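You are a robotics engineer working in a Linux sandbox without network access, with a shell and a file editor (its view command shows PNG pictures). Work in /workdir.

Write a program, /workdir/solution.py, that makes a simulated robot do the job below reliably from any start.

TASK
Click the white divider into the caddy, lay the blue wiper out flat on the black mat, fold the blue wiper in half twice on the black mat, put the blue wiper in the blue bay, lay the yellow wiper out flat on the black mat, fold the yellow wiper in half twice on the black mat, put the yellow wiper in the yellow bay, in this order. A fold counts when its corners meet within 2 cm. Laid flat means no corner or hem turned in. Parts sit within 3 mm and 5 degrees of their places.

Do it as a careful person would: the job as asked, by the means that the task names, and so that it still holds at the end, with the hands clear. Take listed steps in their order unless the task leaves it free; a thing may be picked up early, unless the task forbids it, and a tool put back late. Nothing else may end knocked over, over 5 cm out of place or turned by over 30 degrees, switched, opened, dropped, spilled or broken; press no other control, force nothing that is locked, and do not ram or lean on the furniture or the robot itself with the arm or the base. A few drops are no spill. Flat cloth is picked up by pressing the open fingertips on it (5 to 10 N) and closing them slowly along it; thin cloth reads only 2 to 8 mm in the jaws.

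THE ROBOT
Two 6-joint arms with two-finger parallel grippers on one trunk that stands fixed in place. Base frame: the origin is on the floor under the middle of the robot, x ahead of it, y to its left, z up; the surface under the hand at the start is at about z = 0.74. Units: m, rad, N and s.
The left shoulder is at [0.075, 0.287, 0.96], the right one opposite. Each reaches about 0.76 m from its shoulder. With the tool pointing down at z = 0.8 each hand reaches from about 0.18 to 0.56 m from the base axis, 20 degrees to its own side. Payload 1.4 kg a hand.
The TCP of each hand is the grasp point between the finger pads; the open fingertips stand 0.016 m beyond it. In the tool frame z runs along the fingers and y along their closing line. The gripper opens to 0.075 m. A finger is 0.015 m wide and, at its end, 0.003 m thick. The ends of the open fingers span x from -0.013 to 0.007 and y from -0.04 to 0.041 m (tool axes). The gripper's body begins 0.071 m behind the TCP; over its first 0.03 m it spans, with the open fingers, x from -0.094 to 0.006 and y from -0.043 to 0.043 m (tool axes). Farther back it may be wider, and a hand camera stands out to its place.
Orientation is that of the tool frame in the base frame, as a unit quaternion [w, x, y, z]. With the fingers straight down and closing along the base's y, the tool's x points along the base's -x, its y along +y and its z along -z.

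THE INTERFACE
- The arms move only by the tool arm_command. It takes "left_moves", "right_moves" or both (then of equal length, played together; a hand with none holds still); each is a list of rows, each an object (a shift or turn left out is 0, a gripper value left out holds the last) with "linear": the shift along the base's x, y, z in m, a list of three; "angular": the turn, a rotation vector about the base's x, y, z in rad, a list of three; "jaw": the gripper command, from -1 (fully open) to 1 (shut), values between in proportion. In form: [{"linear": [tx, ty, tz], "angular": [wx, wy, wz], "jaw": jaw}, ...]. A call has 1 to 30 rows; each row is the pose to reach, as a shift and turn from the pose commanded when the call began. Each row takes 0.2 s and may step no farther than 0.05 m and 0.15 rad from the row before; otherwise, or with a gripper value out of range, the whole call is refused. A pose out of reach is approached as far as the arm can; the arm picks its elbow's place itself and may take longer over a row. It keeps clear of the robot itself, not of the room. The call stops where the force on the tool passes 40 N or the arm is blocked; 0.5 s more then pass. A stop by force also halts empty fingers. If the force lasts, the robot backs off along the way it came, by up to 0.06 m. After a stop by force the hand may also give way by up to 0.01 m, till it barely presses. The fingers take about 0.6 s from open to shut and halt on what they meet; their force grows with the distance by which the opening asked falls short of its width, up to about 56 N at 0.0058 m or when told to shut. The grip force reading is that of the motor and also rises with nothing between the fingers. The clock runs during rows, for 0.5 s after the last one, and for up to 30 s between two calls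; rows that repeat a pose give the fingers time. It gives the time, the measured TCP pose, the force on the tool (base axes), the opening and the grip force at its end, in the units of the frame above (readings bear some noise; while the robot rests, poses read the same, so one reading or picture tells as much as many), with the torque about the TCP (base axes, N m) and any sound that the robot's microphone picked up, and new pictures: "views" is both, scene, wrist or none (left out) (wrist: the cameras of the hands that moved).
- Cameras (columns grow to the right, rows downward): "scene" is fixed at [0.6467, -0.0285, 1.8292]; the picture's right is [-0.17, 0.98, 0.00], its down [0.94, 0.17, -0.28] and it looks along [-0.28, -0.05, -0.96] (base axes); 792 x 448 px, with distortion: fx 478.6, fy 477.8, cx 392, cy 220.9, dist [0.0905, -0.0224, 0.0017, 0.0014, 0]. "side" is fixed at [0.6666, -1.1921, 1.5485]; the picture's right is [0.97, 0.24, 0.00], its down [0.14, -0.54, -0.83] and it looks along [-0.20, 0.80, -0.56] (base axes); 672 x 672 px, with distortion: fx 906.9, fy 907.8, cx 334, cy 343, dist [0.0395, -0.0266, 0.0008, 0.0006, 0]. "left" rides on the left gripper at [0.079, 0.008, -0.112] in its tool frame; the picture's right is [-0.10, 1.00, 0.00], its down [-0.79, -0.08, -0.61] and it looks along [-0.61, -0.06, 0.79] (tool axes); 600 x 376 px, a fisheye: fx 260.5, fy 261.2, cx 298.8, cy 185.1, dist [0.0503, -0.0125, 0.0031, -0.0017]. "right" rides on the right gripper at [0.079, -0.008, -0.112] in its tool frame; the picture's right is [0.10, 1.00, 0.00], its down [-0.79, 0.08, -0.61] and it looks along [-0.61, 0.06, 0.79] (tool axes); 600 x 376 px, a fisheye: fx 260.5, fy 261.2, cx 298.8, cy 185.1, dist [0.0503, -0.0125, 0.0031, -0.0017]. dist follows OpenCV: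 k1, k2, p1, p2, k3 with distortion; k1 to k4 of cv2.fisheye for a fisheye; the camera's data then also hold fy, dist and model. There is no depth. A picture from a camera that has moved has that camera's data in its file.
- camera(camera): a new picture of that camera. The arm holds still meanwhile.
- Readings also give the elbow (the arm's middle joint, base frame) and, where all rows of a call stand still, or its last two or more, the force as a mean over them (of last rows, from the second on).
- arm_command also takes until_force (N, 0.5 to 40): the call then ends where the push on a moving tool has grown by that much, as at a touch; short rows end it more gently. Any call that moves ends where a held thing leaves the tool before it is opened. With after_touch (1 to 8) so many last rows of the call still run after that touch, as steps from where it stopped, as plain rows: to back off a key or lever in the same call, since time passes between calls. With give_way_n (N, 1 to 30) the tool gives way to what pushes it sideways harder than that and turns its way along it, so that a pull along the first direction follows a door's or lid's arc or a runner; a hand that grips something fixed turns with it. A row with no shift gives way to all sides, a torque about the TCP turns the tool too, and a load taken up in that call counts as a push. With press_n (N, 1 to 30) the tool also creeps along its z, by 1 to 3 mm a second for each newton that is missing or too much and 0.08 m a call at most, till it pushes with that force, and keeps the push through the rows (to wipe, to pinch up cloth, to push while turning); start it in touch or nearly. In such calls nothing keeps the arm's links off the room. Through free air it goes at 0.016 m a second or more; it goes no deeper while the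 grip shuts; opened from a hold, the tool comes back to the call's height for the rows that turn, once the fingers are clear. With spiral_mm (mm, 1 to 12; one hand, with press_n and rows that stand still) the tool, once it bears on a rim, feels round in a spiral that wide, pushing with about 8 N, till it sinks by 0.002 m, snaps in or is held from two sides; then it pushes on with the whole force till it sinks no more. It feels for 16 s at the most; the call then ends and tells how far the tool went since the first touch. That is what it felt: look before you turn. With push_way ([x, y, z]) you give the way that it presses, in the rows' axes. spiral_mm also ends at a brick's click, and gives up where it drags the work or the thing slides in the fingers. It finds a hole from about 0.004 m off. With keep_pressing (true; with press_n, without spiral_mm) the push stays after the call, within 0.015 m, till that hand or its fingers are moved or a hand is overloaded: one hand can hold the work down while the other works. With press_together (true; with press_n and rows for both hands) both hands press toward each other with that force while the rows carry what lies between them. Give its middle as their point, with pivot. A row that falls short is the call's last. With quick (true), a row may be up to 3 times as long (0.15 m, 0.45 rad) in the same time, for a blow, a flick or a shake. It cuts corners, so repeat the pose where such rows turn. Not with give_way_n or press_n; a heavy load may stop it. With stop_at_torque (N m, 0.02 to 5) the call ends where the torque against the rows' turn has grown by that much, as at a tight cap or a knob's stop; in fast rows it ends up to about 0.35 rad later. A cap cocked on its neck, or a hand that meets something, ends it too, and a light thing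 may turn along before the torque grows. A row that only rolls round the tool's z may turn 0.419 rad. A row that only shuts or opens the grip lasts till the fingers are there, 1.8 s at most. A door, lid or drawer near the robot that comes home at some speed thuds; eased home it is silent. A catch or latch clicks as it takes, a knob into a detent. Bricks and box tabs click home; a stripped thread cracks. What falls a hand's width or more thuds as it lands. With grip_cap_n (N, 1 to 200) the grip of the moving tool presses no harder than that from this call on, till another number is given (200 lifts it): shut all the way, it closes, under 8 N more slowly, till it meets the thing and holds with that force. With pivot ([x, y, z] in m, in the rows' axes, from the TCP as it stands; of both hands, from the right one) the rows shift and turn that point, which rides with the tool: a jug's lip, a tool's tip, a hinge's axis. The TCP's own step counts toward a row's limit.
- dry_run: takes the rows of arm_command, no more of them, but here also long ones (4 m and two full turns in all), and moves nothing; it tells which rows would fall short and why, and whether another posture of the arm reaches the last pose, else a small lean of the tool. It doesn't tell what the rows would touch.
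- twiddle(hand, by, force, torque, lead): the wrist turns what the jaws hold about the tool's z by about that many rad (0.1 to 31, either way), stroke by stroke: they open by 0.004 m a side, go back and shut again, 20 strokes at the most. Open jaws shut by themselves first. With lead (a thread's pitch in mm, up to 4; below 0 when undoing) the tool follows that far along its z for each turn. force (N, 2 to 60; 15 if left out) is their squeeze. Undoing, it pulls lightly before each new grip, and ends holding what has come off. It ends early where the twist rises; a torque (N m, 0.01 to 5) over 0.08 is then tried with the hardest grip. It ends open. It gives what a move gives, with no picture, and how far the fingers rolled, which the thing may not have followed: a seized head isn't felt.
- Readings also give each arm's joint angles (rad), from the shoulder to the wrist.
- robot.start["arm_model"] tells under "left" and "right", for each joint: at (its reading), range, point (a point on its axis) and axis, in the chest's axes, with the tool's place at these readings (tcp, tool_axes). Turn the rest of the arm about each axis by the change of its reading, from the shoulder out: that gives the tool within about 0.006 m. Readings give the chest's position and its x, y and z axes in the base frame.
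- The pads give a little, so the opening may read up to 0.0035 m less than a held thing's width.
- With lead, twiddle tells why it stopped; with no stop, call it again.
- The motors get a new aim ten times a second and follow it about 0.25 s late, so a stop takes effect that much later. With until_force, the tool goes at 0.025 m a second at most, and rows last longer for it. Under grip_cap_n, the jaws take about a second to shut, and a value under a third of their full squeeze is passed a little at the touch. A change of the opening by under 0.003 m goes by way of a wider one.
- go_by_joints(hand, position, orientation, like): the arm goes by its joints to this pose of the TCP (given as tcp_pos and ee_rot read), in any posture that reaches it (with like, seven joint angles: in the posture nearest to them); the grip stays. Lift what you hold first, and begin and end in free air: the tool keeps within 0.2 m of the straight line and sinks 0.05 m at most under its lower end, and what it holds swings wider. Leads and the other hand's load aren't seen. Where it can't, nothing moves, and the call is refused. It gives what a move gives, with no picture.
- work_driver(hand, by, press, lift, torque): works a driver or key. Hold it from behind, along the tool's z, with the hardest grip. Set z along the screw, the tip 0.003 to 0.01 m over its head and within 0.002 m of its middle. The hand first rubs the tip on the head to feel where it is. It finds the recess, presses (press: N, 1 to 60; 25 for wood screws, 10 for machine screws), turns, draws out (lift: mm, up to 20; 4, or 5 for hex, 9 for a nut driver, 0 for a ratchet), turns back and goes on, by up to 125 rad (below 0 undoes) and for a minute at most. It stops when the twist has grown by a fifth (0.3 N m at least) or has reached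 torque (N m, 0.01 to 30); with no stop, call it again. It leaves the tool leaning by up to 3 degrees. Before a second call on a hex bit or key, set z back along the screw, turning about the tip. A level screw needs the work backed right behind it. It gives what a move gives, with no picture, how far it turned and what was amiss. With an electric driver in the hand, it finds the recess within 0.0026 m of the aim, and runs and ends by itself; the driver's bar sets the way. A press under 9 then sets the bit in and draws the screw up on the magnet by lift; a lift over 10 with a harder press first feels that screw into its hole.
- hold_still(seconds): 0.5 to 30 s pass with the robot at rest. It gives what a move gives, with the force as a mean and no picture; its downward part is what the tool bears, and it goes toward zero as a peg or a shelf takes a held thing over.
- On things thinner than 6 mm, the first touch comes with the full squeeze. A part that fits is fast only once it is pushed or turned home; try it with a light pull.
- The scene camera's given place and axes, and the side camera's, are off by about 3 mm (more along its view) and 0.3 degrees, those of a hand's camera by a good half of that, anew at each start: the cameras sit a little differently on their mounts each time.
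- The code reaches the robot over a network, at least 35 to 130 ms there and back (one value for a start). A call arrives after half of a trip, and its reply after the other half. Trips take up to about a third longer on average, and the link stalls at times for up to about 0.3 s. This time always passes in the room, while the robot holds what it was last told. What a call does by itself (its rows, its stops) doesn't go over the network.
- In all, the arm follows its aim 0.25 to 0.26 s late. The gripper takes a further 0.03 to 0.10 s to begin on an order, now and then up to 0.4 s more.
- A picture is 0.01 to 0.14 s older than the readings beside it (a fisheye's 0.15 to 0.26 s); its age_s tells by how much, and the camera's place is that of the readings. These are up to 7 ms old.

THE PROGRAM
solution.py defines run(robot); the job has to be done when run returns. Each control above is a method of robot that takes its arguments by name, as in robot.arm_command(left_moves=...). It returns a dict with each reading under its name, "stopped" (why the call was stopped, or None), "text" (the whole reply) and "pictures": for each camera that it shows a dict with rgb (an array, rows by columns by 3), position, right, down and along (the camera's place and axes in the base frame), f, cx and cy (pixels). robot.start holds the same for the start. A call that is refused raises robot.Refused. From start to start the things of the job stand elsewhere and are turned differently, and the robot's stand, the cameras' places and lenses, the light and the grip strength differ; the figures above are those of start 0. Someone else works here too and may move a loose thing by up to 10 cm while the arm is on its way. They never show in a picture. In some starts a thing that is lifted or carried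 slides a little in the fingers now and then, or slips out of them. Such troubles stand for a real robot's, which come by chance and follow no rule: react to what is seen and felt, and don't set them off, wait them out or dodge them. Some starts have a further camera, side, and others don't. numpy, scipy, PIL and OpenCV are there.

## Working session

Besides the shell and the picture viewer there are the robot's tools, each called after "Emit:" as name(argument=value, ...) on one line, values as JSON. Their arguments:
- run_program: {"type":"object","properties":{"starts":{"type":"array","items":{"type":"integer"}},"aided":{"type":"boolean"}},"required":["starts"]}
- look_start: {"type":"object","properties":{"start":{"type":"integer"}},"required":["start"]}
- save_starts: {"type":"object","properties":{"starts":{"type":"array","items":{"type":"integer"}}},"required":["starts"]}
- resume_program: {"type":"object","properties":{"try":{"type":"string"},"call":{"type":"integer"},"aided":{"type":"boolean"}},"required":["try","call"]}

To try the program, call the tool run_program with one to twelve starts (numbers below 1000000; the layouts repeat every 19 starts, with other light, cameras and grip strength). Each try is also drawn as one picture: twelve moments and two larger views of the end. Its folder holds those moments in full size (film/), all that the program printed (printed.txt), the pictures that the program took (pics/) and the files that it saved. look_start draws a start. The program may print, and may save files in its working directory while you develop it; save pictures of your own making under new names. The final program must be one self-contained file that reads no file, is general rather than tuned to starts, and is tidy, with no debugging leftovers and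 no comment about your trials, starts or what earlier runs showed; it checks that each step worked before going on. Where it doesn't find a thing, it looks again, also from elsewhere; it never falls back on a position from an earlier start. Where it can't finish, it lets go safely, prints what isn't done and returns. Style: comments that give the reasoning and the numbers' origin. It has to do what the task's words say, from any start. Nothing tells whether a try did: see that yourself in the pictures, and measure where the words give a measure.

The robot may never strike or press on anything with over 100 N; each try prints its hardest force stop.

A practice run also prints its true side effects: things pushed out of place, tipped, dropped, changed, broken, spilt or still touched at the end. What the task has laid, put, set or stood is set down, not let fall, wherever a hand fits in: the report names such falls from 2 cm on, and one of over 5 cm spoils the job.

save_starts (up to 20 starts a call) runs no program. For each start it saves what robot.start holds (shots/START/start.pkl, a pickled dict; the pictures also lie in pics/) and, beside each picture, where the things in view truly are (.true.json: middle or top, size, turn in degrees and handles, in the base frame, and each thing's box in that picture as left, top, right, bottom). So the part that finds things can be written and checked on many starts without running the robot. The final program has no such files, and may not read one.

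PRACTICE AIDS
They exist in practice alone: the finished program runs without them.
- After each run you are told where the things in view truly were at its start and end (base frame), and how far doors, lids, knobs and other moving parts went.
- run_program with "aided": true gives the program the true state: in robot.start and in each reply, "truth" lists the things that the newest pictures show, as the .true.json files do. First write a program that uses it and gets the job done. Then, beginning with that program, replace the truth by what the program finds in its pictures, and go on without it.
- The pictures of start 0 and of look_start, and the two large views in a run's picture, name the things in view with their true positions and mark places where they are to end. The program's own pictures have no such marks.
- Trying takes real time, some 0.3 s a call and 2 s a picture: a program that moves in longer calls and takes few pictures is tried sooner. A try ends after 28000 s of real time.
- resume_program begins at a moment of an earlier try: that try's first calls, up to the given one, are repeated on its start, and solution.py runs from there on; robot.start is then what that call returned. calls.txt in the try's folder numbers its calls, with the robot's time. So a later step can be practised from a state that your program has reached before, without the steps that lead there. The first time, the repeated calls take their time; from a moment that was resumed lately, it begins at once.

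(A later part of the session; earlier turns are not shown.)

```bash
cd /workdir; cat parts/10_geometry.py parts/30_arms.py
```

```text
import itertools
import re

import cv2
import numpy as np
from scipy.ndimage import binary_fill_holes, gaussian_filter1d, maximum_filter1d
from scipy.spatial.transform import Rotation

# ----------------------------------------------------------------------------------------------
# Geometry and cameras. Lengths are in m; headings and tilts are in degrees.
# ----------------------------------------------------------------------------------------------

TABLE_Z = 0.74  # from the robot's description
UP = np.array([0.0, 0.0, 1.0])
norm = np.linalg.norm


class Trouble(Exception):
    """A step could not be done."""


def need(result, otherwise):
    """Pass a result on, or end the step where there is none."""
    if result is None or result is False or result is np.False_:
        raise Trouble(otherwise)
    return result


def listed(item):
    return item if isinstance(item, list) else [item]


def wrap(angle, period=360):
    return (angle + period / 2) % period - period / 2


def heading(v):
    return np.degrees(np.arctan2(v[1], v[0]))


def toward(angle):
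    return np.array([np.cos(np.radians(angle)), np.sin(np.radians(angle)), 0.0])


def spun(v, angle):
    return Rotation.from_euler("z", angle, degrees=True).apply(v)


def unit(v):
    return np.asarray(v, float) / (norm(v) + 1e-12)


def at(point, z):
    return np.array([point[0], point[1], z])


def mix(a, b, share):
    return a + (b - a) * share


def rectangle(middle, length, width, angle):
    """Corners, anticlockwise, of a level rectangle whose length lies along the heading."""
    u, v = toward(angle) * length / 2, toward(angle + 90) * width / 2
    return middle + np.array([-u - v, u - v, u + v, v - u])


def depth_inside(polygon, points):
    """How far each point lies inside a convex anticlockwise polygon (below 0: outside)."""
    a = np.asarray(polygon)[:, :2]
    along = np.roll(a, -1, axis=0) - a
    inward = np.column_stack([-along[:, 1], along[:, 0]]) / norm(along, axis=1)[:, None]
    return (np.asarray(points)[..., :2] @ inward.T - (a * inward).sum(1)).min(-1)


def project(cam, points):
    """Pixels of points in the base frame, by OpenCV's two lens models."""
    d = np.asarray(points, float) - cam["position"]
    x, y, z = d @ cam["right"], d @ cam["down"], d @ cam["along"]
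    k = cam.get("dist", np.zeros(5))
    if cam.get("model") == "fisheye":
        r = np.hypot(x, y) + 1e-12
        t = np.arctan2(r, z)
        t2 = t * t
        s = t * (1 + t2 * (k[0] + t2 * (k[1] + t2 * (k[2] + t2 * k[3])))) / r
        u, v = x * s, y * s
    else:
        a, b = x / z, y / z
        r2 = a * a + b * b
        s = 1 + r2 * (k[0] + r2 * (k[1] + r2 * k[4]))
        u = a * s + 2 * k[2] * a * b + k[3] * (r2 + 2 * a * a)
        v = b * s + k[2] * (r2 + 2 * b * b) + 2 * k[3] * a * b
    return np.stack([cam["f"] * u + cam["cx"], cam.get("fy", cam["f"]) * v + cam["cy"]], -1)


def sample(image, pixels):
    pixels = pixels.astype(np.float32)
    return cv2.remap(image, pixels[..., 0], pixels[..., 1], cv2.INTER_LINEAR)


def displaced(cam, error, pivot):
    """The camera turned by the rotation vector error[:3] about pivot and shifted by error[3:]."""
    turn = Rotation.from_rotvec(error[:3]).as_matrix()
    axes = {name: turn @ cam[name] for name in ("right", "down", "along")}
    return dict(cam, position=pivot + turn @ (cam["position"] - pivot) + error[3:], **axes)


class TopView:
    """A picture redrawn on a level plane: rows run along the base's x, columns along its y."""

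    def __init__(self, cam, low, high, z, pitch):
        self.low, self.z, self.pitch = np.asarray(low[:2], float), z, pitch
        self.points = self.grid(low, high, z, pitch)
        pixels = project(cam, self.points)
        self.rgb = sample(cam["rgb"].astype(np.float32), pixels)
        self.seen = sample(cam["clear"].astype(np.float32), pixels) > 0.99
        self.seen &= (self.points - cam["position"]) @ cam["along"] > 0

    @staticmethod
    def grid(low, high, z, pitch):
        x, y = np.meshgrid(np.arange(low[0], high[0], pitch), np.arange(low[1], high[1], pitch),
                           indexing="ij")
        return np.stack([x, y, np.full_like(x, z)], -1)

    def place(self, cells):
        """Base-frame points of OpenCV (column, row) cells."""
        xy = self.low + np.reshape(cells, (-1, 2))[:, ::-1] * self.pitch
        return np.column_stack([xy, np.full(len(xy), self.z)])

    def cell(self, points):
        return ((np.asarray(points)[..., :2] - self.low) / self.pitch)[..., ::-1]


# ----------------------------------------------------------------------------------------------
# The arms. A pose is (place of the fingertips, orientation of the tool).
# ----------------------------------------------------------------------------------------------

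HANDS = ("left", "right")
SIDE = {"left": 1, "right": -1}
TIP = np.array([-0.003, 0.0, 0.016])  # middle of the fingers' ends, from the TCP, in tool axes
OPEN = 0.075
POINT_DOWN = Rotation.from_matrix(np.diag([-1.0, 1.0, -1.0]))
# Link lengths and joint ranges, read off robot.start["arm_model"].
SHOULDER_OUT, SHOULDER_Z, UPPER_ARM, FOREARM, WRIST_LINK = 0.02, 0.96, 0.264, 0.2522, 0.074
WRIST_FROM_TCP = np.array([-0.0442, 0.0, -0.1665])
MOST_TWIST = 104  # the wrist rolls by 118 degrees either way; leaning the tool uses up the rest
# The hand's camera hangs under a tool that leans outward: at this tilt it clears the table by 2 cm.
LOW_TILT = 38
TRAVEL_Z = TABLE_Z + 0.075  # the divider and a crumpled wiper stand up to 66 mm high


def tool(yaw, tilt=0.0, roll=0.0):
    """Fingers down and closing across the heading yaw.

    Their tips lean that way by tilt, and the wrist to the left of it by roll.
    """
    return Rotation.from_euler("ZXY", [yaw, -roll, -tilt], degrees=True) * POINT_DOWN


def lean(turn, way, angle):
    """The orientation with the wrist swung toward the heading way."""
    return Rotation.from_rotvec(toward(way + 90) * np.radians(angle)) * turn


def tool_angles(turn):
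    """The yaw, tilt and roll from which tool() makes this orientation."""
    yaw, roll, tilt = (turn * POINT_DOWN).as_euler("ZXY", degrees=True)
    return yaw, -tilt, -roll


def hands_apart(poses):
    """Whether two grippers keep clear, each taken as 6 cm balls round body, camera and wrist."""
    balls = np.array([(-0.055, 0, -0.09), (0, 0, -0.09), (0.06, 0, -0.115), WRIST_FROM_TCP])
    one, other = (tip + turn.apply(balls - TIP) for tip, turn in poses)
    return norm(one[:, None] - other, axis=-1).min() > 0.12


class Hand:
    """One arm's reach, and what its camera has shown about the error of its readings."""

    # The error (rotation vector, shift) is taken as offsets of the six joints, plus the scene
    # camera's own offset, plus a part that changes over a hand's width, plus the gears' play.
    JOINT_SPREAD = np.radians([1.5, 2.5, 3.5, 4.0, 1.5, 2.5]) ** 2
    FRAME_SPREAD = np.diag([0.006] * 3 + [0.006] * 3) ** 2
    LOCAL_SPREAD = np.diag([0.005] * 3 + [0.002] * 3) ** 2
    PLAY_SPREAD = np.diag([0.003] * 3 + [0.0015] * 3) ** 2

    def __init__(self, name, start):
        self.name = name
        self.base = at(start["arm_model"][name]["point"][0], SHOULDER_Z)
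        self.sightings, self.weights = [], []

    def posture(self, tip, turn):
        """Inverse kinematics: least room to a joint's end (rad), the joints' axes and places."""
        axes = turn.as_matrix()
        wrist = tip + axes @ (WRIST_FROM_TCP - TIP)
        out = unit(at(wrist - self.base, 0))
        across = np.array([-out[1], out[0], 0.0])
        pitch = np.arctan2(axes[:, 2] @ out, axes[2, 2]) % (2 * np.pi)
        shoulder = self.base + SHOULDER_OUT * out
        knuckle = wrist - WRIST_LINK * (np.sin(pitch) * out + np.cos(pitch) * UP)
        span = knuckle - shoulder
        cosine = (span @ span - UPPER_ARM ** 2 - FOREARM ** 2) / (2 * UPPER_ARM * FOREARM)
        bend = np.arccos(min(max(cosine, -1), 1))
        lift = np.arctan2(span @ out, span[2]) - np.arctan2(FOREARM * np.sin(bend),
                                                            UPPER_ARM + FOREARM * np.cos(bend))
        elbow = shoulder + UPPER_ARM * (np.sin(lift) * out + np.cos(lift) * UP)
        swing = np.sin(pitch) * UP - np.cos(pitch) * out
        # The elbow reads 0.24 rad when straight; it is kept 0.3 rad short of that singularity.
        room = min(bend - 0.3, 2.814 - bend, 2.059 - lift, 1.535 + lift,
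                   1.535 - abs(pitch - lift - bend - 0.24),
                   2.059 - np.arccos(min(max(-axes[:, 0] @ swing, -1), 1)))
        return (room, np.array([UP, across, across, across, swing, axes[:, 2]]),
                np.array([self.base, shoulder, elbow, knuckle, wrist, wrist]))

    def bearing(self, point):
        return heading(point - self.base)

    def least_tilt(self, tip, yaw, least=0):
        """The least tilt with which the fingertips reach a place, or None."""
        if self.bearing(tip) * SIDE[self.name] < -57:
            return None  # farther across, the forearm would meet the trunk
        if abs(yaw - self.bearing(tip)) > MOST_TWIST:
            return None
        most = min(80, LOW_TILT + 250 * max(tip[2] - TABLE_Z - 0.01, 0))
        error = self.error(tip, tool(yaw, least))
        read_tip, undo = tip - error[3:], Rotation.from_rotvec(-error[:3])
        for tilt in np.arange(min(least, most), most + 1, 2):
            if self.posture(read_tip, undo * tool(yaw, tilt))[0] > 0.13:
                return tilt
        return None

    def pose(self, tip, yaw, least=0):
        tilt = self.least_tilt(tip, yaw, least)
        return tip, tool(yaw, max(least, LOW_TILT) if tilt is None else tilt)

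    def leaning(self, tip, turn):
        """The pose with its fingertips leant outward just as far as the reach needs."""
        axis = toward(self.bearing(tip) - 90)
        for angle in np.radians(np.arange(0, 62, 2)):
            pose = tip, Rotation.from_rotvec(angle * axis) * turn
            if self.posture(*self.corrected(pose, -1))[0] > 0.13:
                break
        return pose

    def _features(self, tip, turn):
        _, axes, places = self.posture(tip, turn)
        jacobian = np.hstack([axes, np.cross(axes, tip - places)]).T
        return jacobian, np.concatenate([tip / 0.12, turn.as_matrix().ravel() / 1.2])

    def _kinship(self, a, b):
        near = np.exp(-0.5 * np.sum((a[1] - b[1]) ** 2))
        return (a[0] * self.JOINT_SPREAD) @ b[0].T + self.FRAME_SPREAD + near * self.LOCAL_SPREAD

    def error(self, tip, turn):
        """The expected error of the readings at a pose (Gaussian process regression)."""
        if not self.sightings:
            return np.zeros(6)
        here = self._features(tip, turn)
        error = sum(self._kinship(here, s[0]) @ w for s, w in zip(self.sightings, self.weights))
        # The play stays as last seen so long as the hand has hardly moved.
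        still = np.exp(-0.5 * np.sum((here[1] - self.sightings[-1][0][1]) ** 2) / 0.6 ** 2)
        return error + still * self.PLAY_SPREAD @ self.weights[-1]

    def learn(self, tip, turn, error, spread):
        self.sightings = self.sightings[-19:] + [(self._features(tip, turn), error, spread)]
        matrix = np.block([[self._kinship(a[0], b[0]) + (a is b) * (a[2] + self.PLAY_SPREAD)
                            for b in self.sightings] for a in self.sightings])
        errors = np.concatenate([s[1] for s in self.sightings])
        self.weights = np.linalg.solve(matrix, errors).reshape(-1, 6)

    def corrected(self, pose, sign):
        """From a read pose to the true one (sign 1), or back (sign -1)."""
        error = sign * self.error(*pose)
        return pose[0] + error[3:], Rotation.from_rotvec(error[:3]) * pose[1]


class Arms:
    """Moves the hands to true poses and gives pictures with true camera places."""

    def __init__(self, robot):
        self.robot, self.reply = robot, robot.start
        self.hand = {name: Hand(name, robot.start) for name in HANDS}
        self.commanded = {name: self.read(name) for name in HANDS}
        self.landmarks = self.grey_patch = None
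        self.tint = {}

    def read(self, name):
        w, x, y, z = self.reply[name + "_ee_rot"]
        turn = Rotation.from_quat([x, y, z, w])
        return self.reply[name + "_tcp_pos"] + turn.apply(TIP), turn

    def where(self, name):
        return self.hand[name].corrected(self.read(name), 1)

    def gap(self, name):
        return self.reply[name + "_finger_gap"]

    def squeeze(self, name):
        return self.reply[name + "_grasp_force"]

    def heard(self):
        return self.reply["text"].partition("heard:")[2].partition("\n")[0]

    def push(self, name):
        """How hard the hand bears on what is under it."""
        return self.reply.get(name + "_mean force", self.reply[name + "_force"])[2]

    def play(self, rows, views=None, **options):
        """Play each hand's rows of (fingertips, orientation, opening), given as they are read.

        Tells whether all of them were reached.
        """
        if "press_n" in options:
            options["push_way"] = [0, 0, -1]  # along leaning fingers it would skid
        while all(rows.values()):
            call = dict(options)
            for name in rows:
                tip, turn = self.commanded[name]
                moves = call[name + "_moves"] = []
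                for to, to_turn, gap in rows[name][:30]:
                    shift = to - to_turn.apply(TIP) - tip + turn.apply(TIP)
                    moves.append({"linear": shift.tolist(),
                                  "angular": (to_turn * turn.inv()).as_rotvec().tolist()})
                    if gap is not None:
                        moves[-1]["jaw"] = float(np.clip(1 - 2 * gap / OPEN, -1, 1))
                    self.commanded[name] = to, to_turn
                if views and len(rows[name]) <= 30:
                    call["views"] = views
            self.reply = self.robot.arm_command(**call)
            text = self.reply["text"]
            short = bool(self.reply["stopped"]) or "out of reach" in text
            if short or "press_n" in options:
                self.settle(rows)
            # Cloth that only settles in the jaws stops a call too; the caller checks its grip.
            stirred = re.search(r"stopped in row (\d+).*left the tool", text)
            if short and not stirred:
                return False
            rows = {name: r[int(stirred[1]) if stirred else 30:] for name, r in rows.items()}
            if stirred and all(rows.values()):  # the arm was behind its rows when it stopped
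                bridge = self.rows_through({name: r[0][:2] for name, r in rows.items()}, 0.2, None)
                rows = {name: bridge[name][:-1] + rows[name] for name in rows}
        return True

    def rows_through(self, ways, speed, gap):
        rows, last = {name: [] for name in ways}, dict(self.commanded)
        gaps = gap if isinstance(gap, dict) else dict.fromkeys(ways, gap)
        for stage in zip(*map(listed, ways.values())):
            goal = dict(zip(ways, stage))
            shift = {name: goal[name][0] - last[name][0] for name in ways}
            swing = {name: (goal[name][1] * last[name][1].inv()).as_rotvec() for name in ways}
            # A row lasts 0.2 s and may turn 0.15 rad.
            count = max(int(max(norm(shift[name]) / (0.2 * speed), norm(swing[name]) / 0.12))
                        for name in ways) + 1
            for name, share in itertools.product(ways, np.arange(1, count + 1) / count):
                rows[name].append((last[name][0] + share * shift[name],
                                   Rotation.from_rotvec(share * swing[name]) * last[name][1],
                                   gaps[name]))
            last = goal
        return rows

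    def move(self, ways, **options):
        """Move hands together through true poses: ways holds a pose or a list for each hand."""
        return self.glide({name: [self.hand[name].corrected(pose, -1) for pose in listed(way)]
                           for name, way in ways.items()}, **options)

    def glide(self, ways, speed=0.15, gap=None, rest=0, **options):
        """The same for poses as they are read; rest rows at the end let the arm catch up."""
        rows = self.rows_through(ways, speed, gap)
        if options.get("views"):
            rest = max(rest, 3)  # the arm and the picture are each a quarter of a second late
        return self.play({name: r + r[-1:] * rest for name, r in rows.items()}, **options)

    def travel(self, goals, **options):
        """Go to poses in arcs round the shoulders, high enough to pass over everything."""
        ways = {}
        for name, (goal, goal_turn) in goals.items():
            hand, ends = self.hand[name], (self.where(name), (goal, goal_turn))
            floor = TRAVEL_Z if norm((goal - ends[0][0])[:2]) > 0.03 else 0
            ends = np.array([(hand.bearing(tip), norm((tip - hand.base)[:2]), max(tip[2], floor),
                              *tool_angles(turn)) for tip, turn in ends])
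            ends[:, 3] = ends[:, 0] + np.clip(wrap(ends[:, 3] - ends[:, 0]), -MOST_TWIST, MOST_TWIST)
            ways[name] = [hand.leaning(at(hand.base + radius * toward(bearing), z), tool(*turn))
                          for bearing, radius, z, *turn in np.linspace(*ends, 5)]
            ways[name].append((goal, goal_turn))
        done = self.move(ways, speed=0.22, rest=1, **options)
        self.settle(goals)
        return done

    def untangle(self, name, tip, turn):
        """Let the robot find its own way to a pose, where a straight one has failed."""
        try:
            self.reply = self.robot.go_by_joints(hand=name, position=(tip - turn.apply(TIP)).tolist(),
                                                 orientation=np.roll(turn.as_quat(), 1).tolist())
        except self.robot.Refused as refusal:
            print(f"The {name} arm finds no way: {refusal}")
        self.settle([name])

    def stay(self, names, gaps, **options):
        """Hold the pose for one row for each opening in gaps (None leaves the fingers be)."""
        return self.play({name: [(*self.commanded[name], gap) for gap in gaps] for name in names},
                         **options)

    def rise(self, names, height, **options):
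        """Lift straight up, leaning the tool only where the reach needs it."""
        poses = {name: self.where(name) for name in names}
        done = self.move({name: self.hand[name].leaning(tip + height * UP, turn)
                          for name, (tip, turn) in poses.items()}, **options)
        self.settle(names)
        return done

    def settle(self, names):
        """In free air the arm rests where it is told: this sheds what pressing left unknown."""
        self.commanded.update({name: self.read(name) for name in names})

    def picture(self, camera):
        """The picture that came with the last move, or a new one, without its colour cast."""
        cam = self.reply["pictures"].pop(camera, None)
        cam = dict(cam or self.robot.camera(camera=camera)["pictures"][camera])
        cam["clear"] = np.ones(cam["rgb"].shape[:2], bool)
        if camera in HANDS:
            cam["clear"] = clear_of_gripper(cam, *self.read(camera), self.gap(camera))
        if camera not in self.tint and self.grey_patch is not None:
            seen = sample(cam["rgb"] * cam["clear"][..., None], project(cam, self.grey_patch))
            grey = seen[(seen.min(-1) > 25) & (seen.min(-1) > 0.7 * seen.max(-1))]
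            if len(grey) > 400:
                self.tint[camera] = np.float32(grey.mean() / grey.mean(0))
        cam["rgb"] = cam["rgb"] * self.tint.get(camera, np.ones(3, np.float32))
        return cam

    def look(self, name, landmarks=None):
        """A picture of the hand's camera at its true place; the hand learns from it."""
        cam, hand, (tip, turn) = self.picture(name), self.hand[name], self.read(name)
        guess = hand.error(tip, turn)
        edges = (landmarks or self.landmarks)(displaced(cam, guess, tip)["position"])
        # Unseen, the hand may be 6 degrees (30 pixels) off; later, a degree or two.
        angle, shift, reaches = 0.06, 0.012, (30, 20, 10, 5, 3, 3)
        if len(hand.sightings) > 1:
            angle, shift, reaches = 0.015, 0.006, (12, 7, 4, 3)
        error, information, fitted = fit_edges(lambda x: displaced(cam, x, tip), edge_layers(cam),
                                               edges, guess,
                                               np.diag([angle] * 3 + [shift] * 3) ** 2, reaches)
        if len(fitted) >= 35:
            hand.learn(tip, turn, error, np.linalg.inv(information / 2 + np.eye(6) * 100))
        cam["located"] = len(fitted) >= 100
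        if not cam["located"]:
            error = hand.error(tip, turn)
        cam["hand"] = tip + error[3:], Rotation.from_rotvec(error[:3]) * turn
        return displaced(cam, error, tip)


def clear_of_gripper(cam, tip, turn, gap):
    """The pixels of a hand's camera that lie inside its image circle and beside the gripper."""
    g = gap / 2
    # Hulls, in tool axes, that just cover a finger and the gripper's body in the picture.
    finger = np.array([(0.004, g - 0.001, 0.018), (0.004, g + 0.005, 0.018),
                       (0.008, g + 0.013, -0.03), (0.012, g + 0.021, -0.068),
                       (0.004, g + 0.02, -0.082), (-0.055, g - 0.002, -0.068),
                       (0.008, g - 0.001, -0.068)])
    body = [(0.008, s * y, z) for s in (1, -1)
            for y, z in ((0.044, -0.071), (0, -0.071), (0.04, -0.095), (0.03, -0.125))]
    clear = np.zeros(cam["rgb"].shape[:2], np.uint8)
    cv2.circle(clear, (round(cam["cx"]), round(cam["cy"])), clear.shape[1] // 2 - 2, 1, -1)
    for solid in (finger, finger * [1, -1, 1], body):
        pixels = project(cam, tip + turn.apply(solid - TIP))
        cv2.fillConvexPoly(clear, cv2.convexHull(pixels.astype(np.int32)), 0)
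    return clear > 0
```

```bash
cd /workdir; cat parts/40_bench.py parts/60_outline.py; cat an.py | head -120
```

```text
# ----------------------------------------------------------------------------------------------
# The rigid things on the bench. Their sizes were measured on the parts themselves.
# ----------------------------------------------------------------------------------------------

MAT_SIZE, MAT_Z = (0.43, 0.40), TABLE_Z + 0.003
CADDY_SIZE, CADDY_FLOOR_Z, CADDY_RIM_Z = (0.374, 0.184), TABLE_Z + 0.004, TABLE_Z + 0.036
LABEL_SIZE, LABEL_Z = (0.15, 0.15), TABLE_Z + 0.007  # one on each bay's floor
BAYS = {"blue": -0.096, "yellow": 0.096}  # from the caddy's middle along its length
BENCH_LOW, BENCH_HIGH = (0.1, -0.85), (1.0, 0.8)  # a little more than the two arms can reach
PARKED = {name: (np.array([0.11, 0.57 * SIDE[name], 0.93]), tool(65 * SIDE[name]))
          for name in HANDS}  # beside the robot, where no arm hides the bench


def seek(view, score, angles):
    """Place, heading and value of the best match of a pattern of rectangles.

    score(mean) gives the pattern's value at each cell, where mean(image, size, ahead, aside)
    is the image's mean over a rectangle that lies so far from the cell in the pattern's axes.
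    """
    def mean(image, size, ahead=0.0, aside=0.0):
        cells = int(np.hypot(abs(ahead) + size[0] / 2, abs(aside) + size[1] / 2) / view.pitch) + 1
        x, y = np.mgrid[-cells:cells + 1, -cells:cells + 1] * view.pitch
        c, s, _ = toward(angle)
        inside = np.minimum(size[0] / 2 - np.abs(c * x + s * y - ahead),
                            size[1] / 2 - np.abs(c * y - s * x - aside))
        kernel = np.clip(inside / view.pitch + 0.5, 0, 1)
        return cv2.filter2D(image.astype(np.float32), -1, kernel / kernel.sum())

    best = (None, None, -np.inf)
    for angle in angles:
        value = score(mean)
        cell = np.unravel_index(value.argmax(), value.shape)
        if value[cell] > best[2]:
            best = (view.points[cell], float(angle), float(value[cell]))
    return best


def morph(mask, operation, cells):
    disc = cv2.getStructuringElement(cv2.MORPH_ELLIPSE, (2 * cells + 1,) * 2)
    return cv2.morphologyEx(mask.astype(np.uint8), operation, disc) > 0


def fit_level(cam, edges, middle, reaches=(6, 4, 3, 2)):
    """How far edges must be shifted and turned about middle to fit, and how many then do."""
    def cam_of(x):
        return displaced(cam, -np.array([0, 0, x[2], x[0], x[1], 0]), middle + at(x, 0))

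    x, _, fitted = fit_edges(cam_of, edge_layers(cam), edges, np.zeros(3),
                             np.diag([0.02, 0.02, 0.1]) ** 2, reaches)
    return at(x, 0), np.degrees(x[2]), fitted


class Bench:
    """Where the table top, the mat and the caddy are."""

    def __init__(self, cam):
        view = TopView(cam, BENCH_LOW, BENCH_HIGH, MAT_Z, 0.005)
        green = morph(greenish(view.rgb, 0.06) & view.seen, cv2.MORPH_OPEN, 2)
        if green.sum() * view.pitch ** 2 < 0.1:
            raise Trouble("the table top is not in view")
        dark = (view.rgb.max(-1) < 0.65 * np.median(view.rgb[green, 1])) & view.seen
        dark = np.where(coloured(view.rgb), 0.7, dark)  # a wiper may be lying on it
        rim = np.add(MAT_SIZE, 0.1)
        middle, angle, _ = seek(view, lambda mean: mean(dark, MAT_SIZE) + 2 * mean(green, rim)
                                - 2 * mean(green, MAT_SIZE), range(-90, 90, 3))
        shift, turn, fitted = fit_level(cam, self._mat_edges(middle, angle), middle)
        if len(fitted) < 80:  # of about 200 points round the mat
            raise Trouble("the mat is not in view")
        self.mat, self.mat_angle = middle + shift, angle + turn
        self.mat_outline = rectangle(self.mat, *MAT_SIZE, self.mat_angle)
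        self.table, table_edges = self._table(cam, view.points, green)
        self.fixed_edges = np.vstack([self._mat_edges(self.mat, self.mat_angle), *table_edges])
        self.caddy = self.caddy_angle = None
        self.empty_bays = list(BAYS)

    @staticmethod
    def _mat_edges(middle, angle):
        return edge_points(rectangle(middle, *MAT_SIZE, angle), False, GREEN_EDGE, 0.008)

    @staticmethod
    def _table(cam, points, green):
        """The outline of the table that the robot faces, and those of its sides that show."""
        spans = [values[counts > 0.25 * counts.max()][[0, -1]] for values, counts in
                 ((points[:, 0, 0], green.sum(1)), (points[0, :, 1], green.sum(0)))]
        outline = rectangle(at(np.mean(spans, 1), TABLE_Z), *np.ptp(spans, axis=1), 0)
        edges, sides = edge_points(outline, True, GREEN_EDGE, 0.015), []
        for quarter in range(4):
            side = edges[edges[:, 3:6] @ toward(90 * quarter) > 0.9]
            pivot = side[:, :3].mean(0)
            shift, turn, fitted = fit_level(cam, side, pivot)
            spin = Rotation.from_euler("z", turn, degrees=True)
            side[:, :3] = pivot + shift + spin.apply(side[:, :3] - pivot)
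            if len(fitted) >= 20:
                sides.append(side[fitted.min():fitted.max() + 1])
        return outline, sides

    def caddy_edges(self, middle, angle, eye):
        """The caddy's outline and its labels' borders, so far as the walls let eye see them."""
        middle = at(middle, LABEL_Z)
        walls = edge_points(rectangle(middle, *CADDY_SIZE, angle), False, GREEN_EDGE, 0.008)
        from_outside = ((eye - walls[:, :3]) * walls[:, 3:6]).sum(1) > 0
        walls[:, 2] = np.where(from_outside, TABLE_Z, CADDY_RIM_Z)
        bare = [middle + BAYS[colour] * toward(angle) for colour in self.empty_bays]
        labels = np.reshape([edge_points(rectangle(label, *LABEL_SIZE, angle), True, LABEL_EDGE, 0.005)
                             for label in bare], (-1, walls.shape[1]))
        at_rim = mix(labels[:, :3], eye, (CADDY_RIM_Z - LABEL_Z) / (eye[2] - LABEL_Z))
        in_sight = depth_inside(rectangle(middle, *CADDY_SIZE, angle), at_rim) > 0.007
        return np.vstack([walls, labels[in_sight]])

    def find_caddy(self, cam):
        """The caddy is a frame of dark walls round two labels; it heads to the yellow one."""
        view = TopView(cam, BENCH_LOW, BENCH_HIGH, mix(TABLE_Z, CADDY_RIM_Z, 0.5), 0.005)
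        light = np.log(view.rgb.max(-1) + 20)
        light[~view.seen] = np.median(light[view.seen])
        length, width = CADDY_SIZE

        def frame(mean):
            def wall(size, ahead, aside):
                inner, on, outer = (mean(light, size, ahead + d * np.sign(ahead),
                                         aside + d * np.sign(aside)) for d in (-0.04, -0.004, 0.02))
                return np.clip(np.minimum(inner, outer) - on, 0, 0.5)
            return sum(wall((0.008, 0.12), s * length / 2, 0) + wall((0.3, 0.008), 0, s * width / 2)
                       for s in (1, -1)) / 2

        middle, angle, value = seek(view, frame, range(-90, 90, 3))
        if value < 0.6:  # four plain walls give 1
            raise Trouble("the caddy is not in view")
        middle = at(middle, CADDY_FLOOR_Z)
        warmth = (view.rgb[..., 0] - view.rgb[..., 2]) * np.sign((view.points - middle)
                                                                 @ toward(angle))
        if warmth[depth_inside(rectangle(middle, *CADDY_SIZE, angle), view.points) > 0].sum() < 0:
            angle = wrap(angle + 180)
        shift, turn, _ = fit_level(cam, self.caddy_edges(middle, angle, cam["position"]), middle)
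        self.caddy, self.caddy_angle = middle + shift, angle + turn

    def caddy_outline(self):
        return rectangle(self.caddy, *CADDY_SIZE, self.caddy_angle)

    def bay(self, colour):
        return self.caddy + toward(self.caddy_angle) * BAYS[colour]

    def ground(self, point):
        if depth_inside(self.caddy_outline(), point) > 0:
            return LABEL_Z
        return MAT_Z if depth_inside(self.mat_outline, point) > 0 else TABLE_Z

    def caddy_landmarks(self, eye):
        return self.caddy_edges(self.caddy, self.caddy_angle, eye)

    def landmarks(self, eye):
        return np.vstack([self.fixed_edges, self.caddy_landmarks(eye)])


class Workplace:
    """The arms together with what they know of the bench."""

    def __init__(self, robot):
        self.arms = Arms(robot)
        self.bench = Bench(self.overview())
        self.arms.grey_patch = TopView.grid(self.bench.mat - 0.14, self.bench.mat + 0.14, MAT_Z,
                                            0.005)
        cam = self.overview()  # now without its colour cast
        self.bench = Bench(cam)
        self.bench.find_caddy(cam)
        self.arms.landmarks = self.bench.landmarks

    def park(self, names=HANDS, views=None):
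        away = {name: PARKED[name] for name in names
                if norm(self.arms.where(name)[0] - PARKED[name][0]) > 0.05}
        if away and not self.arms.travel(away, views=views):
            for name, pose in away.items():
                if not self.arms.travel({name: pose}):
                    self.arms.untangle(name, *pose)

    def overview(self):
        self.park(views="scene")
        return self.arms.picture("scene")

    def viewpoints(self, name):
        """Pictures in which to seek a thing: the scene camera's, then a hand's from high up."""
        yield self.overview()
        for yaw in (0, -45 * SIDE[name], 30 * SIDE[name]):
            tip = at(self.arms.hand[name].base + 0.3 * toward(yaw), TABLE_Z + 0.2)
            self.arms.travel({name: (tip, tool(yaw))}, gap=OPEN, views="wrist")
            yield self.arms.look(name)


# ----------------------------------------------------------------------------------------------
# Seeing a wiper: a square of stiffish cloth, known by its colour and read by its outline.
# ----------------------------------------------------------------------------------------------

WIPER_SIDE, PLY = 0.285, 0.0025


def hue(view, colour):
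    """How much of the colour each point has: in grey levels, and as 1 for cloth, 0 for the mat."""
    red, _, blue = np.moveaxis(cv2.GaussianBlur(view.rgb, (0, 0), 1), -1, 0)
    tint, usual = (blue - red, 0.44) if colour == "blue" else (red - blue, 0.66)
    return tint, tint / (blue + red + 20) / usual


def cloth_mask(view, colour):
    """Where a top view shows the colour, with the border halfway through the lens's blur."""
    tint, share = hue(view, colour)
    rough, blur = share > 0.57, round(0.003 / view.pitch)
    border = morph(rough, cv2.MORPH_GRADIENT, blur)
    full = cv2.dilate(tint, np.ones((2 * blur + 5,) * 2))
    return np.where(border, tint > 0.45 * full, rough) & view.seen


class Corner:
    """A corner of an outline, with the directions in which its two edges leave it."""

    def __init__(self, points, index):
        # The edges are read from 6 to 24 mm off the corner, where the lens has not rounded them.
        edges = [points[(index + s * np.arange(3, 13)) % len(points)] for s in (1, -1)]
        self.ahead, self.back = (unit(np.polyfit(np.arange(10), e, 1)[0]) for e in edges)
        self.index, self.tip = index, points[index]
        self.angle = (heading(self.back) - heading(self.ahead)) % 360
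        self.inward = heading(self.ahead) + self.angle / 2
        normals = np.cross(UP, [self.ahead, self.back])
        offsets = [(e - self.tip) @ n for e, n in zip(edges, normals)]
        beyond = np.linalg.lstsq(normals, np.mean(offsets, 1), rcond=0.2)[0]
        self.tip = self.tip + beyond
        # A corner of the cloth itself is square and pointed; the end of a pleat is round.
        self.doubt = (((self.angle - 90) / 22) ** 2 + (max(norm(beyond) - 0.002, 0) / 0.003) ** 2
                      + (np.std(offsets, 1).max() / 0.0008) ** 2)


class Outline:
    """What shows of a wiper from above."""

    STEP = 0.002

    def __init__(self, view, mask):
        self.view, self.mask = view, mask
        self.share = mask.sum() * (view.pitch / WIPER_SIDE) ** 2  # 1 when it lies flat
        self.middle = view.points[mask].mean(0)
        self.depth = cv2.distanceTransform(mask.astype(np.uint8), cv2.DIST_L2, 5) * view.pitch
        contours, _ = cv2.findContours(mask.astype(np.uint8), cv2.RETR_EXTERNAL,
                                       cv2.CHAIN_APPROX_NONE)
        ring = gaussian_filter1d(view.place(max(contours, key=len)), 1.5, axis=0, mode="wrap")
        way = np.cumsum(norm(ring - np.roll(ring, 1, axis=0), axis=1))
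        self.points = np.column_stack([np.interp(np.arange(0, way[-1], self.STEP), way, axis,
                                                 period=way[-1]) for axis in ring.T])
        ahead, back = (np.roll(self.points, s, axis=0) - self.points for s in (-8, 8))
        self.bend = wrap(heading(ahead.T) - heading(-back.T))  # anticlockwise: above 0 if convex
        peaks = (self.bend == maximum_filter1d(self.bend, 15, mode="wrap")) & (self.bend > 35)
        self.corners = [Corner(self.points, index) for index in np.flatnonzero(peaks)]

    @classmethod
    def find(cls, cam, bench, colour):
        """The wiper-sized patch of the colour nearest to the mat, outside the caddy, or None."""
        low, high = BENCH_LOW, BENCH_HIGH
        for pitch in (0.003, 0.001):
            view = TopView(cam, low, high, MAT_Z + PLY, pitch)
            mask = cloth_mask(view, colour) & (depth_inside(bench.caddy_outline(), view.points) < 0)
            _, labels = cv2.connectedComponents(morph(mask, cv2.MORPH_OPEN, 2).astype(np.uint8))
            shares = np.bincount(labels.ravel())[1:] * (pitch / WIPER_SIDE) ** 2
            sized = 1 + np.flatnonzero((shares > 0.08) & (shares < 1.2))
            distances = [norm(view.points[labels == label].mean(0) - bench.mat) for label in sized]
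            if min(distances, default=1) > 0.6:  # beyond that, it is somebody else's cloth
                return None
            patch = labels == sized[np.argmin(distances)]
            low, high = view.points[patch].min(0) - 0.06, view.points[patch].max(0) + 0.06
        return cls(view, binary_fill_holes(patch))

    def hems(self):
        """(doubt, corner, next corner) for stretches that may be a whole hem, likeliest first."""
        found = []
        for first, second in itertools.permutations(self.corners, 2):
            steps = (second.index - first.index) % len(self.points)
            short = WIPER_SIDE - steps * self.STEP  # waves take up some of its length
            if -0.03 < short < 0.15:
                bend = np.roll(self.bend, -first.index)[10:steps - 9]
                kinks = (min(bend.min(), 0) / 30) ** 2 + (max(bend.max(), 0) / 60) ** 2
                found.append((first.doubt + second.doubt + kinks + (short / 0.06) ** 2,
                              first, second))
        return sorted(found, key=lambda hem: hem[0])


class Quad:
    """The four-cornered figure that a spread or folded wiper's outline makes.

    Its corners run anticlockwise: near right, far right, far left, near left.
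    """

    def __init__(self, outline):
        points = outline.points
        middle, size, angle = cv2.minAreaRect(points[:, :2].astype(np.float32))
        corners = np.roll(rectangle(at(middle, points[0, 2]), *size, angle),
                          round(angle / 90), axis=0)
        for _ in range(2):
            corners = np.array([meeting(points, corner, corners[[i - 1, i - 3]] - corner,
                                        (0.022, 0.07))  # far enough off to skip a turned-in tip
                                for i, corner in enumerate(corners)])
        self.corners, self.middle = corners, corners.mean(0)
        edges = np.roll(corners, -1, axis=0) - corners
        self.sides = norm(edges, axis=1)
        self.shear = (norm(corners[2] - corners[0]) - norm(corners[3] - corners[1])) / 2 ** 0.5
        self.angle = np.average(wrap(heading(edges.T) - [0, 90, 180, 270]), weights=self.sides)
        apart = norm(points[:, None] - corners, axis=-1)
        self.outs = self.angle + np.array([-135, -45, 45, 135])
        outs = np.array([toward(out) for out in self.outs])
        reach, aside = points @ outs.T, points @ np.cross(UP, outs).T
        # The outline's width 5 mm short of each tip: 15 mm with blur, twice that if turned in.
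        self.bluntness = np.ma.array(aside, mask=reach < reach.max(0) - 0.005).ptp(0).filled()
        self.waviness = np.abs(depth_inside(corners, points[apart.min(1) > 0.025])).max(initial=0)


def meeting(points, corner, ways, span):
    """Where two edges meet that leave about corner in these directions, read over span from it."""
    normals, offsets = [], []
    for along in map(unit, ways):
        across = np.cross(UP, along)
        s, t = (points - corner) @ along, (points - corner) @ across
        near = (s > span[0]) & (s < span[1]) & (np.abs(t) < 0.8 * s)
        slope, offset = np.polyfit(s[near], t[near], 1) if near.sum() > 9 else (0, 0)
        normals.append(across - np.clip(slope, -0.5, 0.5) * along)
        offsets.append(offset)
    return corner + np.linalg.lstsq(normals, offsets, rcond=None)[0]


def corner_in(cam, colour, guess, out):
    """The tip of the cloth's corner that points in the heading out, within 6 cm of guess."""
    view = TopView(cam, guess - 0.06, guess + 0.06, MAT_Z + PLY, 0.001)
    _, share = hue(view, colour)  # in a hand's shadow it falls to a third
    points = view.points[morph((share > 0.33) & view.seen, cv2.MORPH_OPEN, 1)]
    need(len(points) > 100, "it has been moved")
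    return points[np.argsort(points @ toward(out))[-3:]].mean(0)


import json,glob,sys,numpy as np,re,cv2,os
from numpy.linalg import norm
A=np.array
def dirs(*runs): return [d for n in runs for d in sorted(glob.glob('/workdir/runs/%03d_*'%int(n)),key=lambda d:int(d.split('start')[-1]))]
def recs(d): return [json.loads(l) for l in open(d+'/rec.jsonl')] if os.path.exists(d+'/rec.jsonl') else []
def spread(C): return max(norm(A(p)-q) for p in C for q in C)*1e3
def frame(a): a=np.radians(a); return A([[np.cos(a),-np.sin(a),0],[np.sin(a),np.cos(a),0],[0,0,1]])*1e3
def I(x): return ' '.join('%3d'%v for v in np.round(np.ravel(x)))
def attempts(d):
    """one dict per fold attempt; corner order LF, UF, UN, LN"""
    out=[]
    for r in recs(d):
        if r['l']=='flat':
            C=A(r['C']); c=C-C.mean(0); nr,fr,fl,nl=np.argsort(np.arctan2(c[:,1],c[:,0])); out.append(dict(O=[nr,fr,fl,nl],o=[nr,fr,fl,nl],col=r['col'],s=d.split('start')[-1],d=d,all=[])); out[-1]['O']=[nl,fl,fr,nr]
        if out and out[-1]['col']==r['col']: out[-1][r['l']]=r; out[-1]['all'].append(r)
    return out
def sheet(items,h=200,W=1950):
    rows=[[]]; w=0
    for it in items:
        if it is None:
            if rows[-1]: rows.append([]); w=0
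            continue
        f,l=it; im=cv2.imread(f) if isinstance(f,str) else f; im=cv2.resize(im,(im.shape[1]*h//im.shape[0],h),interpolation=cv2.INTER_AREA); cv2.putText(im,l,(2,12),0,0.42,(0,0,0),3); cv2.putText(im,l,(2,12),0,0.42,(255,255,255),1)
        if w+im.shape[1]>W: rows.append([]); w=0
        rows[-1].append(im); w+=im.shape[1]
    rows=[np.hstack(r) for r in rows if r]; W=max(r.shape[1] for r in rows); cv2.imwrite('/workdir/tmp/a.png',np.vstack([np.pad(r,((0,0),(0,W-r.shape[1]),(0,0))) for r in rows]))
def table(*runs):
    rows=[]
    print('start shear | fold1 d far,near lat far,near | same turned | G before,ruck,taut xlooks eL eR | end UF UN LN (lat) spread top | stowed')
    for d in dirs(*runs):
        for a in attempts(d):
            C=A(a['flat']['C'])[a['o']]; v=C[2]+C[3]-C[0]-C[1]; v/=norm(v); V=re.search('VARIANT '+a['col']+' (.)',open(d+'/log.txt').read()); o='%s%4s%s@%-3d'%(V[1] if V else '',a['s'],a['col'][0],a.get('strip',a['flat'])['call'])+I(A([C[2]-C[3]+C[1]-C[0]])@v*500)
            for s in [a[l] for l in('fold1','strip') if l in a]:
                B=frame(s['angle']+90*(s['sides'][1]>s['sides'][0])); g=lambda r:A(r['C'])[a['O']]@B; S=g(s); o+='|'+I(A([S[1]-S[0],S[2]-S[3]]).T[:2])
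            G=lambda S:(S[0]-S[1]+S[2]-S[3])[0]; L=lambda l:[r for r in a['all'] if r['l']==l]
            if 'ruck' in a and 'taut_r' in a: t=[r for r in L('tips_r') if r['gap'][1]>0.02]; o+='|'+I([G(g(r)) for r in (t[-1],a['ruck'],a['taut_r'])])+' x%d '%len(t)+I([2*((A(a['ruck'][k])@B)[0]-g(a['ruck'])[:,0].mean()) for k in('ltip','tip')])
            if 'fold2' in a: S=g(a['fold2']); S=S-S[0]; o+='|'+I(S[1:,0])+' ('+I(S[1:,1])+') =%2.0f %2.0f'%(spread(S/1e3),a['fold2']['top']*1e3-743)
            if 'stow' in a: o+='|'+I([spread(r['C']) for r in L('stow')][1:])
            rows.append(o)
    print('\n'.join(sorted(rows)))
def cone(*runs):
    rows=[]
    print('start shear | fold1 top-bottom x,y(along swing): lying, held | end P1 P2 P3 rel P4: x (y) (z) = spread flat top | stowed')
    for d in dirs(*runs):
        for a in attempts(d):
            C=A(a['flat']['C'])[a['o']]; v=C[2]+C[3]-C[0]-C[1]; v/=norm(v); V=re.search('VARIANT '+a['col']+' (.)',open(d+'/log.txt').read()); o='%s%4s%s@%-3d'%(V[1] if V else '',a['s'],a['col'][0],a['flat']['call'])+I(A([C[2]-C[3]+C[1]-C[0]])@v*500)
            if 'fold1' in a:
                h=a['fold1']['hand']; O=a['o'] if h=='right' else a['o'][::-1]; g=lambda r:A(r['C'])[O]*[1e3,1e3 if h=='right' else -1e3,1e3]; S=g(a['fold1']); o+=' %s|'%h[0]+I((S[2]-S[3])[:2])+','+I((S[1]-S[0])[:2])
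            if 'fold2' in a: S=g(a['fold2']); S=S-S[3]; o+='|'+I(S[:3,0])+' ('+I(S[:3,1])+') ('+I(S[:3,2])+') =%2.0f %2.0f %2.0f @%d'%(spread(S/1e3),spread(S[:,:2]/1e3),a['fold2']['top']*1e3-743,a['fold2']['call'])
            if 'stow' in a: o+='|'+I([spread(r['C']) for r in a['all'] if r['l']=='stow'][1:])
            rows.append(o)
    print('\n'.join(sorted(rows)))
def stows(*runs):
    print('change of P1,P2,P3 rel P4 in y: by line-up | scoop (P4 abs) | wall | in | released ; gap, pin travel')
    rows=[]
    for d in dirs(*runs):
        T=open(d+'/log.txt').read()
        for a in attempts(d):
            if 'fold2' not in a: continue
            R=a['all'][a['all'].index(a['fold2']):]; k=[i for i,r in enumerate(R) if r['l']=='scoop_r']
            if not k: continue
            V=re.search('VARIANT '+a['col']+' (.)',T); g=lambda r:A(r['C'])[a['o']][:,1]*1e3; f=lambda r:(g(r)-g(r)[3])[:3]; k=k[0]; S=[R[0]]+R[k-1:k+4]
            y=[float(re.search(r'^#%d .*\| r \[[^,]*, ([^,]*)'%(R[k]['call']-j),T,re.M)[1]) for j in range(1,4) if re.search(r'^#%d '%(R[k]['call']-j),T,re.M)]
            rows.append('%s%4s%s '%(V[1] if V else '',a['s'],a['col'][0])+' |'.join(I(f(q)-f(p)) for p,q in zip(S,S[1:]))+' ; P4 %d gap %.1f hand %d'%(g(R[k])[3]-g(R[k-1])[3],R[k]['gap'][1]*1e3,(y[0]-y[-1])*1e3)+' end '+I(f(S[-1]))+' =%d'%spread(S[-1]['C']))
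    print('\n'.join(sorted(rows)))
def close(run,start,call=2,key='fold2',hand='left'):
    """the corner stack in the first wrist picture after key"""
    import dev
    it=[]
    for d in dirs(run):
        for a in attempts(d):
            if key in a and (start=='all' or a['s']+a['col'][0] in start.split(',')):
                f=[f for f in sorted(glob.glob(d+'/pics/*_%s.png'%hand)) if int(f.split('/')[-1][:3])>=a[key]['call']][:1]
                if f:
                    c={k:A(v) if isinstance(v,list) else v for k,v in json.load(open(f[0][:-3]+'json')).items()}; x,y=dev.project(c,A(a[key]['C']).mean(0)); im=cv2.getRectSubPix(cv2.imread(f[0]),(170,110),(x+45,y+20)); it.append((cv2.resize(im,None,fx=3,fy=3,interpolation=cv2.INTER_CUBIC),a['s']+a['col'][0]))
    sheet(it,300)
def notes(*runs):
    for d in dirs(*runs):
        t=open(d+'/log.txt').read() if os.path.exists(d+'/log.txt') else open(d+'/printed.txt').read(); R=recs(d)
        ev=[re.sub(r' the |; (trying again|starting over)\.| wiper( flat| away)?|Not done.*',' ',l).strip() for l in t.split('\n') if re.match(r'(Laying|Folding|Unfolding|Putting|Divider|Giving|\w*Error)',l)]
        print(d.split('start')[-1],'done',t.count('Done:'),'sees',[sum(r['l']=='see' and r['col']==c for r in R) for c in('blue','yellow')],re.sub(' +',' ','; '.join('%s%s'%(e,' x%d'%ev.count(e) if ev.count(e)>1 else '') for e in dict.fromkeys(ev)))[:260])
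def show(run,start,pat='.',h=160,col=''):
    it=[]
    for s in str(start).split(','):
        for d in [d for d in dirs(run) if s=='all' or d.endswith('start'+s.rstrip('by'))]:
            it+=[(d+'/'+r['im'],'%s %s#%d'%(d.split('start')[-1],r['l'],r['call'])) for r in recs(d) if 'im' in r and re.match(pat,r['l']) and (s[-1] not in 'by' or r['col'][0]==s[-1])]+[None]*(s!='all')
    sheet(it,int(h))
def runs(rs,pat='.',h=200):
    it=[]
    for d in dirs(*rs.split(',')): it+=[(d+'/'+r['im'],'%s %s#%d'%(d.split('/')[-1].replace('start',''),r['l'],r['call'])) for r in recs(d) if 'im' in r and re.match(pat,r['l'])]+[None]
    sheet(it,int(h))
def folds(*runs):
    print('start flat sides shear | fold1 U-L far(al,lat) near | free Ufar-Lfar z | end rel Lfar: Ufar; Lnear; Unear = spread top | sides | stowed')
    for d in dirs(*runs):
        for a in attempts(d):
            C=A(a['flat']['C'])[a['o']]; o='%4s%s@%-3d'%(a['s'],a['col'][0],a['flat']['call'])+I(norm(np.roll(C,-1,0)-C,axis=1)*1e3-285)+' s'+I((norm(C[0]-C[2])-norm(C[1]-C[3]))*707)
            nr,fr,fl,nl=a['o']; z='held_r1' in a; O=[fr,nr,fl,nl] if z else [nl,fl,nr,fr]; o+=' Z' if z else ' M'
            s=a.get('strip') or a.get('fold1')
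            if s:
                B=frame(s['angle']+(-90 if z else 90)*(s['sides'][1]>s['sides'][0])); S=A(s['C'])[O]@B; o+='|'+I((S[1]-S[0])[:2])+','+I((S[3]-S[2])[:2])
                g=lambda l:A(a[l]['C'])[O]*1e3
                if 'free_r2' in a: S=g('free_r2'); o+=' |'+I(S[1]-S[0])
                if 'fold2' in a: S=g('fold2'); S=S-[*S[0,:2],743]; o+=' |'+';'.join(I(x) for x in S[1:])+' =%3.0f %2.0f |'%(spread(S/1e3),a['fold2']['top']*1e3-743)+I(A(a['fold2']['sides'])*1e3-140)
                if 'stow' in a: o+=' |'+I([spread(r['C']) for r in a['all'] if r['l']=='stow'][1:])
            print(o)
def flats(*runs):
    for d in dirs(*runs):
        o=d.split('start')[-1]+': '
        for l in open(d+'/log.txt'):
            if l.startswith('TEST quad'):
                v=[float(x) for x in re.findall(r'-?[\d.]+',l)]; o+='(%d)'%(v[0]*100) if v[0]<0.85 else '(k%d b%d w%d s%d)'%(285-min(v[1:5]),max(v[5:9]),v[9],v[11])
            elif l.startswith('TEST smooth'): o+=''.join(re.findall(r'\d',l.split(']')[0]))
            elif l.startswith(('TEST hang','TEST tow l','TEST tow r','TEST swivel','TEST fetch')): o+=l[5].upper()+''.join(x[0].lower() for x in re.findall('Nip|Scoop',l))
            elif l.startswith('Laying'): o+='!'
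            elif re.match(r'REC \d+ flat',l): o+=' // '
        print(o)
def tips(run,n=24):
    """the worst corners of the accepted flat states"""
    it=[]
    for d in dirs(run):
```

```bash
cd /workdir; ls runs/265_start172 | grep -v -E '^(p|k|s)[0-9]' ; ls tmp | head -80; ls runs | sed 's/_start.*//' | uniq | wc -l; grep -l -i "central\|middle pinch" -r tmp/*.py *.py *.md 2>/dev/null; python3 an.py cone 265
```

```text
calls.txt
film
film.png
log.txt
pics
printed.txt
rec.jsonl
solution.py
164_start19
80_fold_gather.py
80_fold_leftfirst.py
80_fold_mflat.py
80_fold_mpinch.py
80_fold_over.py
80_fold_seed.py
80_fold_trace.py
80_fold_v2.py
80_fold_z2.py
80_fold_z217.py
80_fold_zbig.py
80_fold_zlay.py
80_onehand.py
a.png
all1.png
all2.png
allr.pkl
b.png
cases.pkl
closeups.py
dev_0535.py
dev_old.py
dev_onehand.py
e1.py
e2.py
e3.py
e4.py
ears.py
ed.py
grips.py
parts_0040
parts_0300
parts_0330
parts_0420
parts_0515
parts_0550
plan_test.py
sh.py
state_A.pkl
state_B.pkl
state_E.pkl
state_F.pkl
state_G.pkl
state_H.pkl
state_S.pkl
state_T.pkl
t.py
x
x.py
264
06:38:20
start shear | fold1 top-bottom x,y(along swing): lying, held | end P1 P2 P3 rel P4: x (y) (z) = spread flat top | stowed
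0 172b@57  12 r| -1   3, 12   0| -2  -6   0 ( -5   6   5) (  4  10   2) =13 12 19 @74| 13  35
0 174y@139 11 r|-16  14,  2  17|  4   3 -17 ( -4 -16  17) (  4   0  -3) =39 39 30 @155| 38  69
0 176b@86  12 r| -1   5,  3   7|  7   4  -1 (-13  -7   6) (  4   5   2) =21 21 23 @102| 20  34
0 177y@146  7 r|  2  -1,  3   7|  8  -2   1 ( -4   6   2) (  5   8   1) =14 14 19 @164| 14  22
0 180b@66   4 r|  0   2,  4   4|  6   3   1 (-11  -3   3) (  6  10   1) =16 15 17 @83| 14  29
0 183y@212  5 r| -1   1, 12   1|  4  -5  -1 ( -6   8   3) (  9  10   6) =17 17 18 @229| 16  20
1 173b@51   5 r| -8   1,  4   7|  2  -1  -7 ( -2   2   3) (  7   7   1) =12 10 18 @68| 11  11  16
1 175y@165 18 r|  5   6,  1   8|  7   3   3 ( -2  -5   8) ( 10   5   2) =13 13 20 @181| 16  30
1 177b@63   5 r| -1  -3, 12   2|  1  -7  -1 (-10   7   0) (  4   9   7) =19 19 20 @80| 18  45
1 178y@140 11 r| 13   3,  0   5| 26  21  11 ( -5  -8   5) (  0  -1   8) =26 26 20 @156| 28  34
1 180y@148  5 r|  3   0,  1   5|  7   2   1 ( -7  -7   3) (  5   3   2) =12 12 17 @165| 18  31
1 181b@84  13 r| -1   4,  2   8|  5   2  -1 ( -5  -2   5) ( 13  12   2) =16 12 21 @100| 20  21  35
2 172y@133  9 r|  3   6,  0   7|  8   6   1 ( 12  10   8) ( 11   3   1) =18 14 21 @149| 14  28
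2 174b@58   3 r|  2   4,  6   4|  1   8   1 ( -4   4   6) ( 19   6   1) =21 11 20 @74| 21  30
2 178b@49   7 r| -2   0,  2   9|  7   0  -1 ( -2   7   1) ( 10   8   1) =12 11 21 @65| 14  17
2 179y@155 14 r|  3   3,  0  10|  7   4   1 (  8   5   5) (  7   6   3) =13 11 19 @172| 11  24
2 181y@177 12 r|  0   8,  0   6|  8   6  -1 (  0  -4   8) (  7   5   5) =14 14 22 @193| 14  27
2 182b@62   5 r| -4  -8, -8  -6| 14 -20  -1 (-13  23  -7) (  2   3   2) =50 50 29 @78| 45  45  45  44
3 173y@134 25 r|  4   2,  1  11|  7   0   0 ( -1  -7   7) ( 14  11   1) =17 14 22 @151| 16  58
3 175b@94   3 r|  0   3, 11  -6|-10 -10  -1 (-15   6   4) (  6  11  11) =22 21 17 @111| 22  41
3 176y@179 13 r|  0   2,  2  10| -2  -7  -1 (  0  -4   3) (  8   4   1) =10  9 21 @195|  9  19
3 179b@65   9 r| -3  -6, -4  -2| -6 -24  -4 ( -4  18  -4) (  8   9   1) =31 30 24 @81| 30  27
3 183b@90   6 r| -6  -5,  2   8| -8 -15  -7 (  8  12  -2) ( 16  12   1) =23 19 20 @106| 21  25
```

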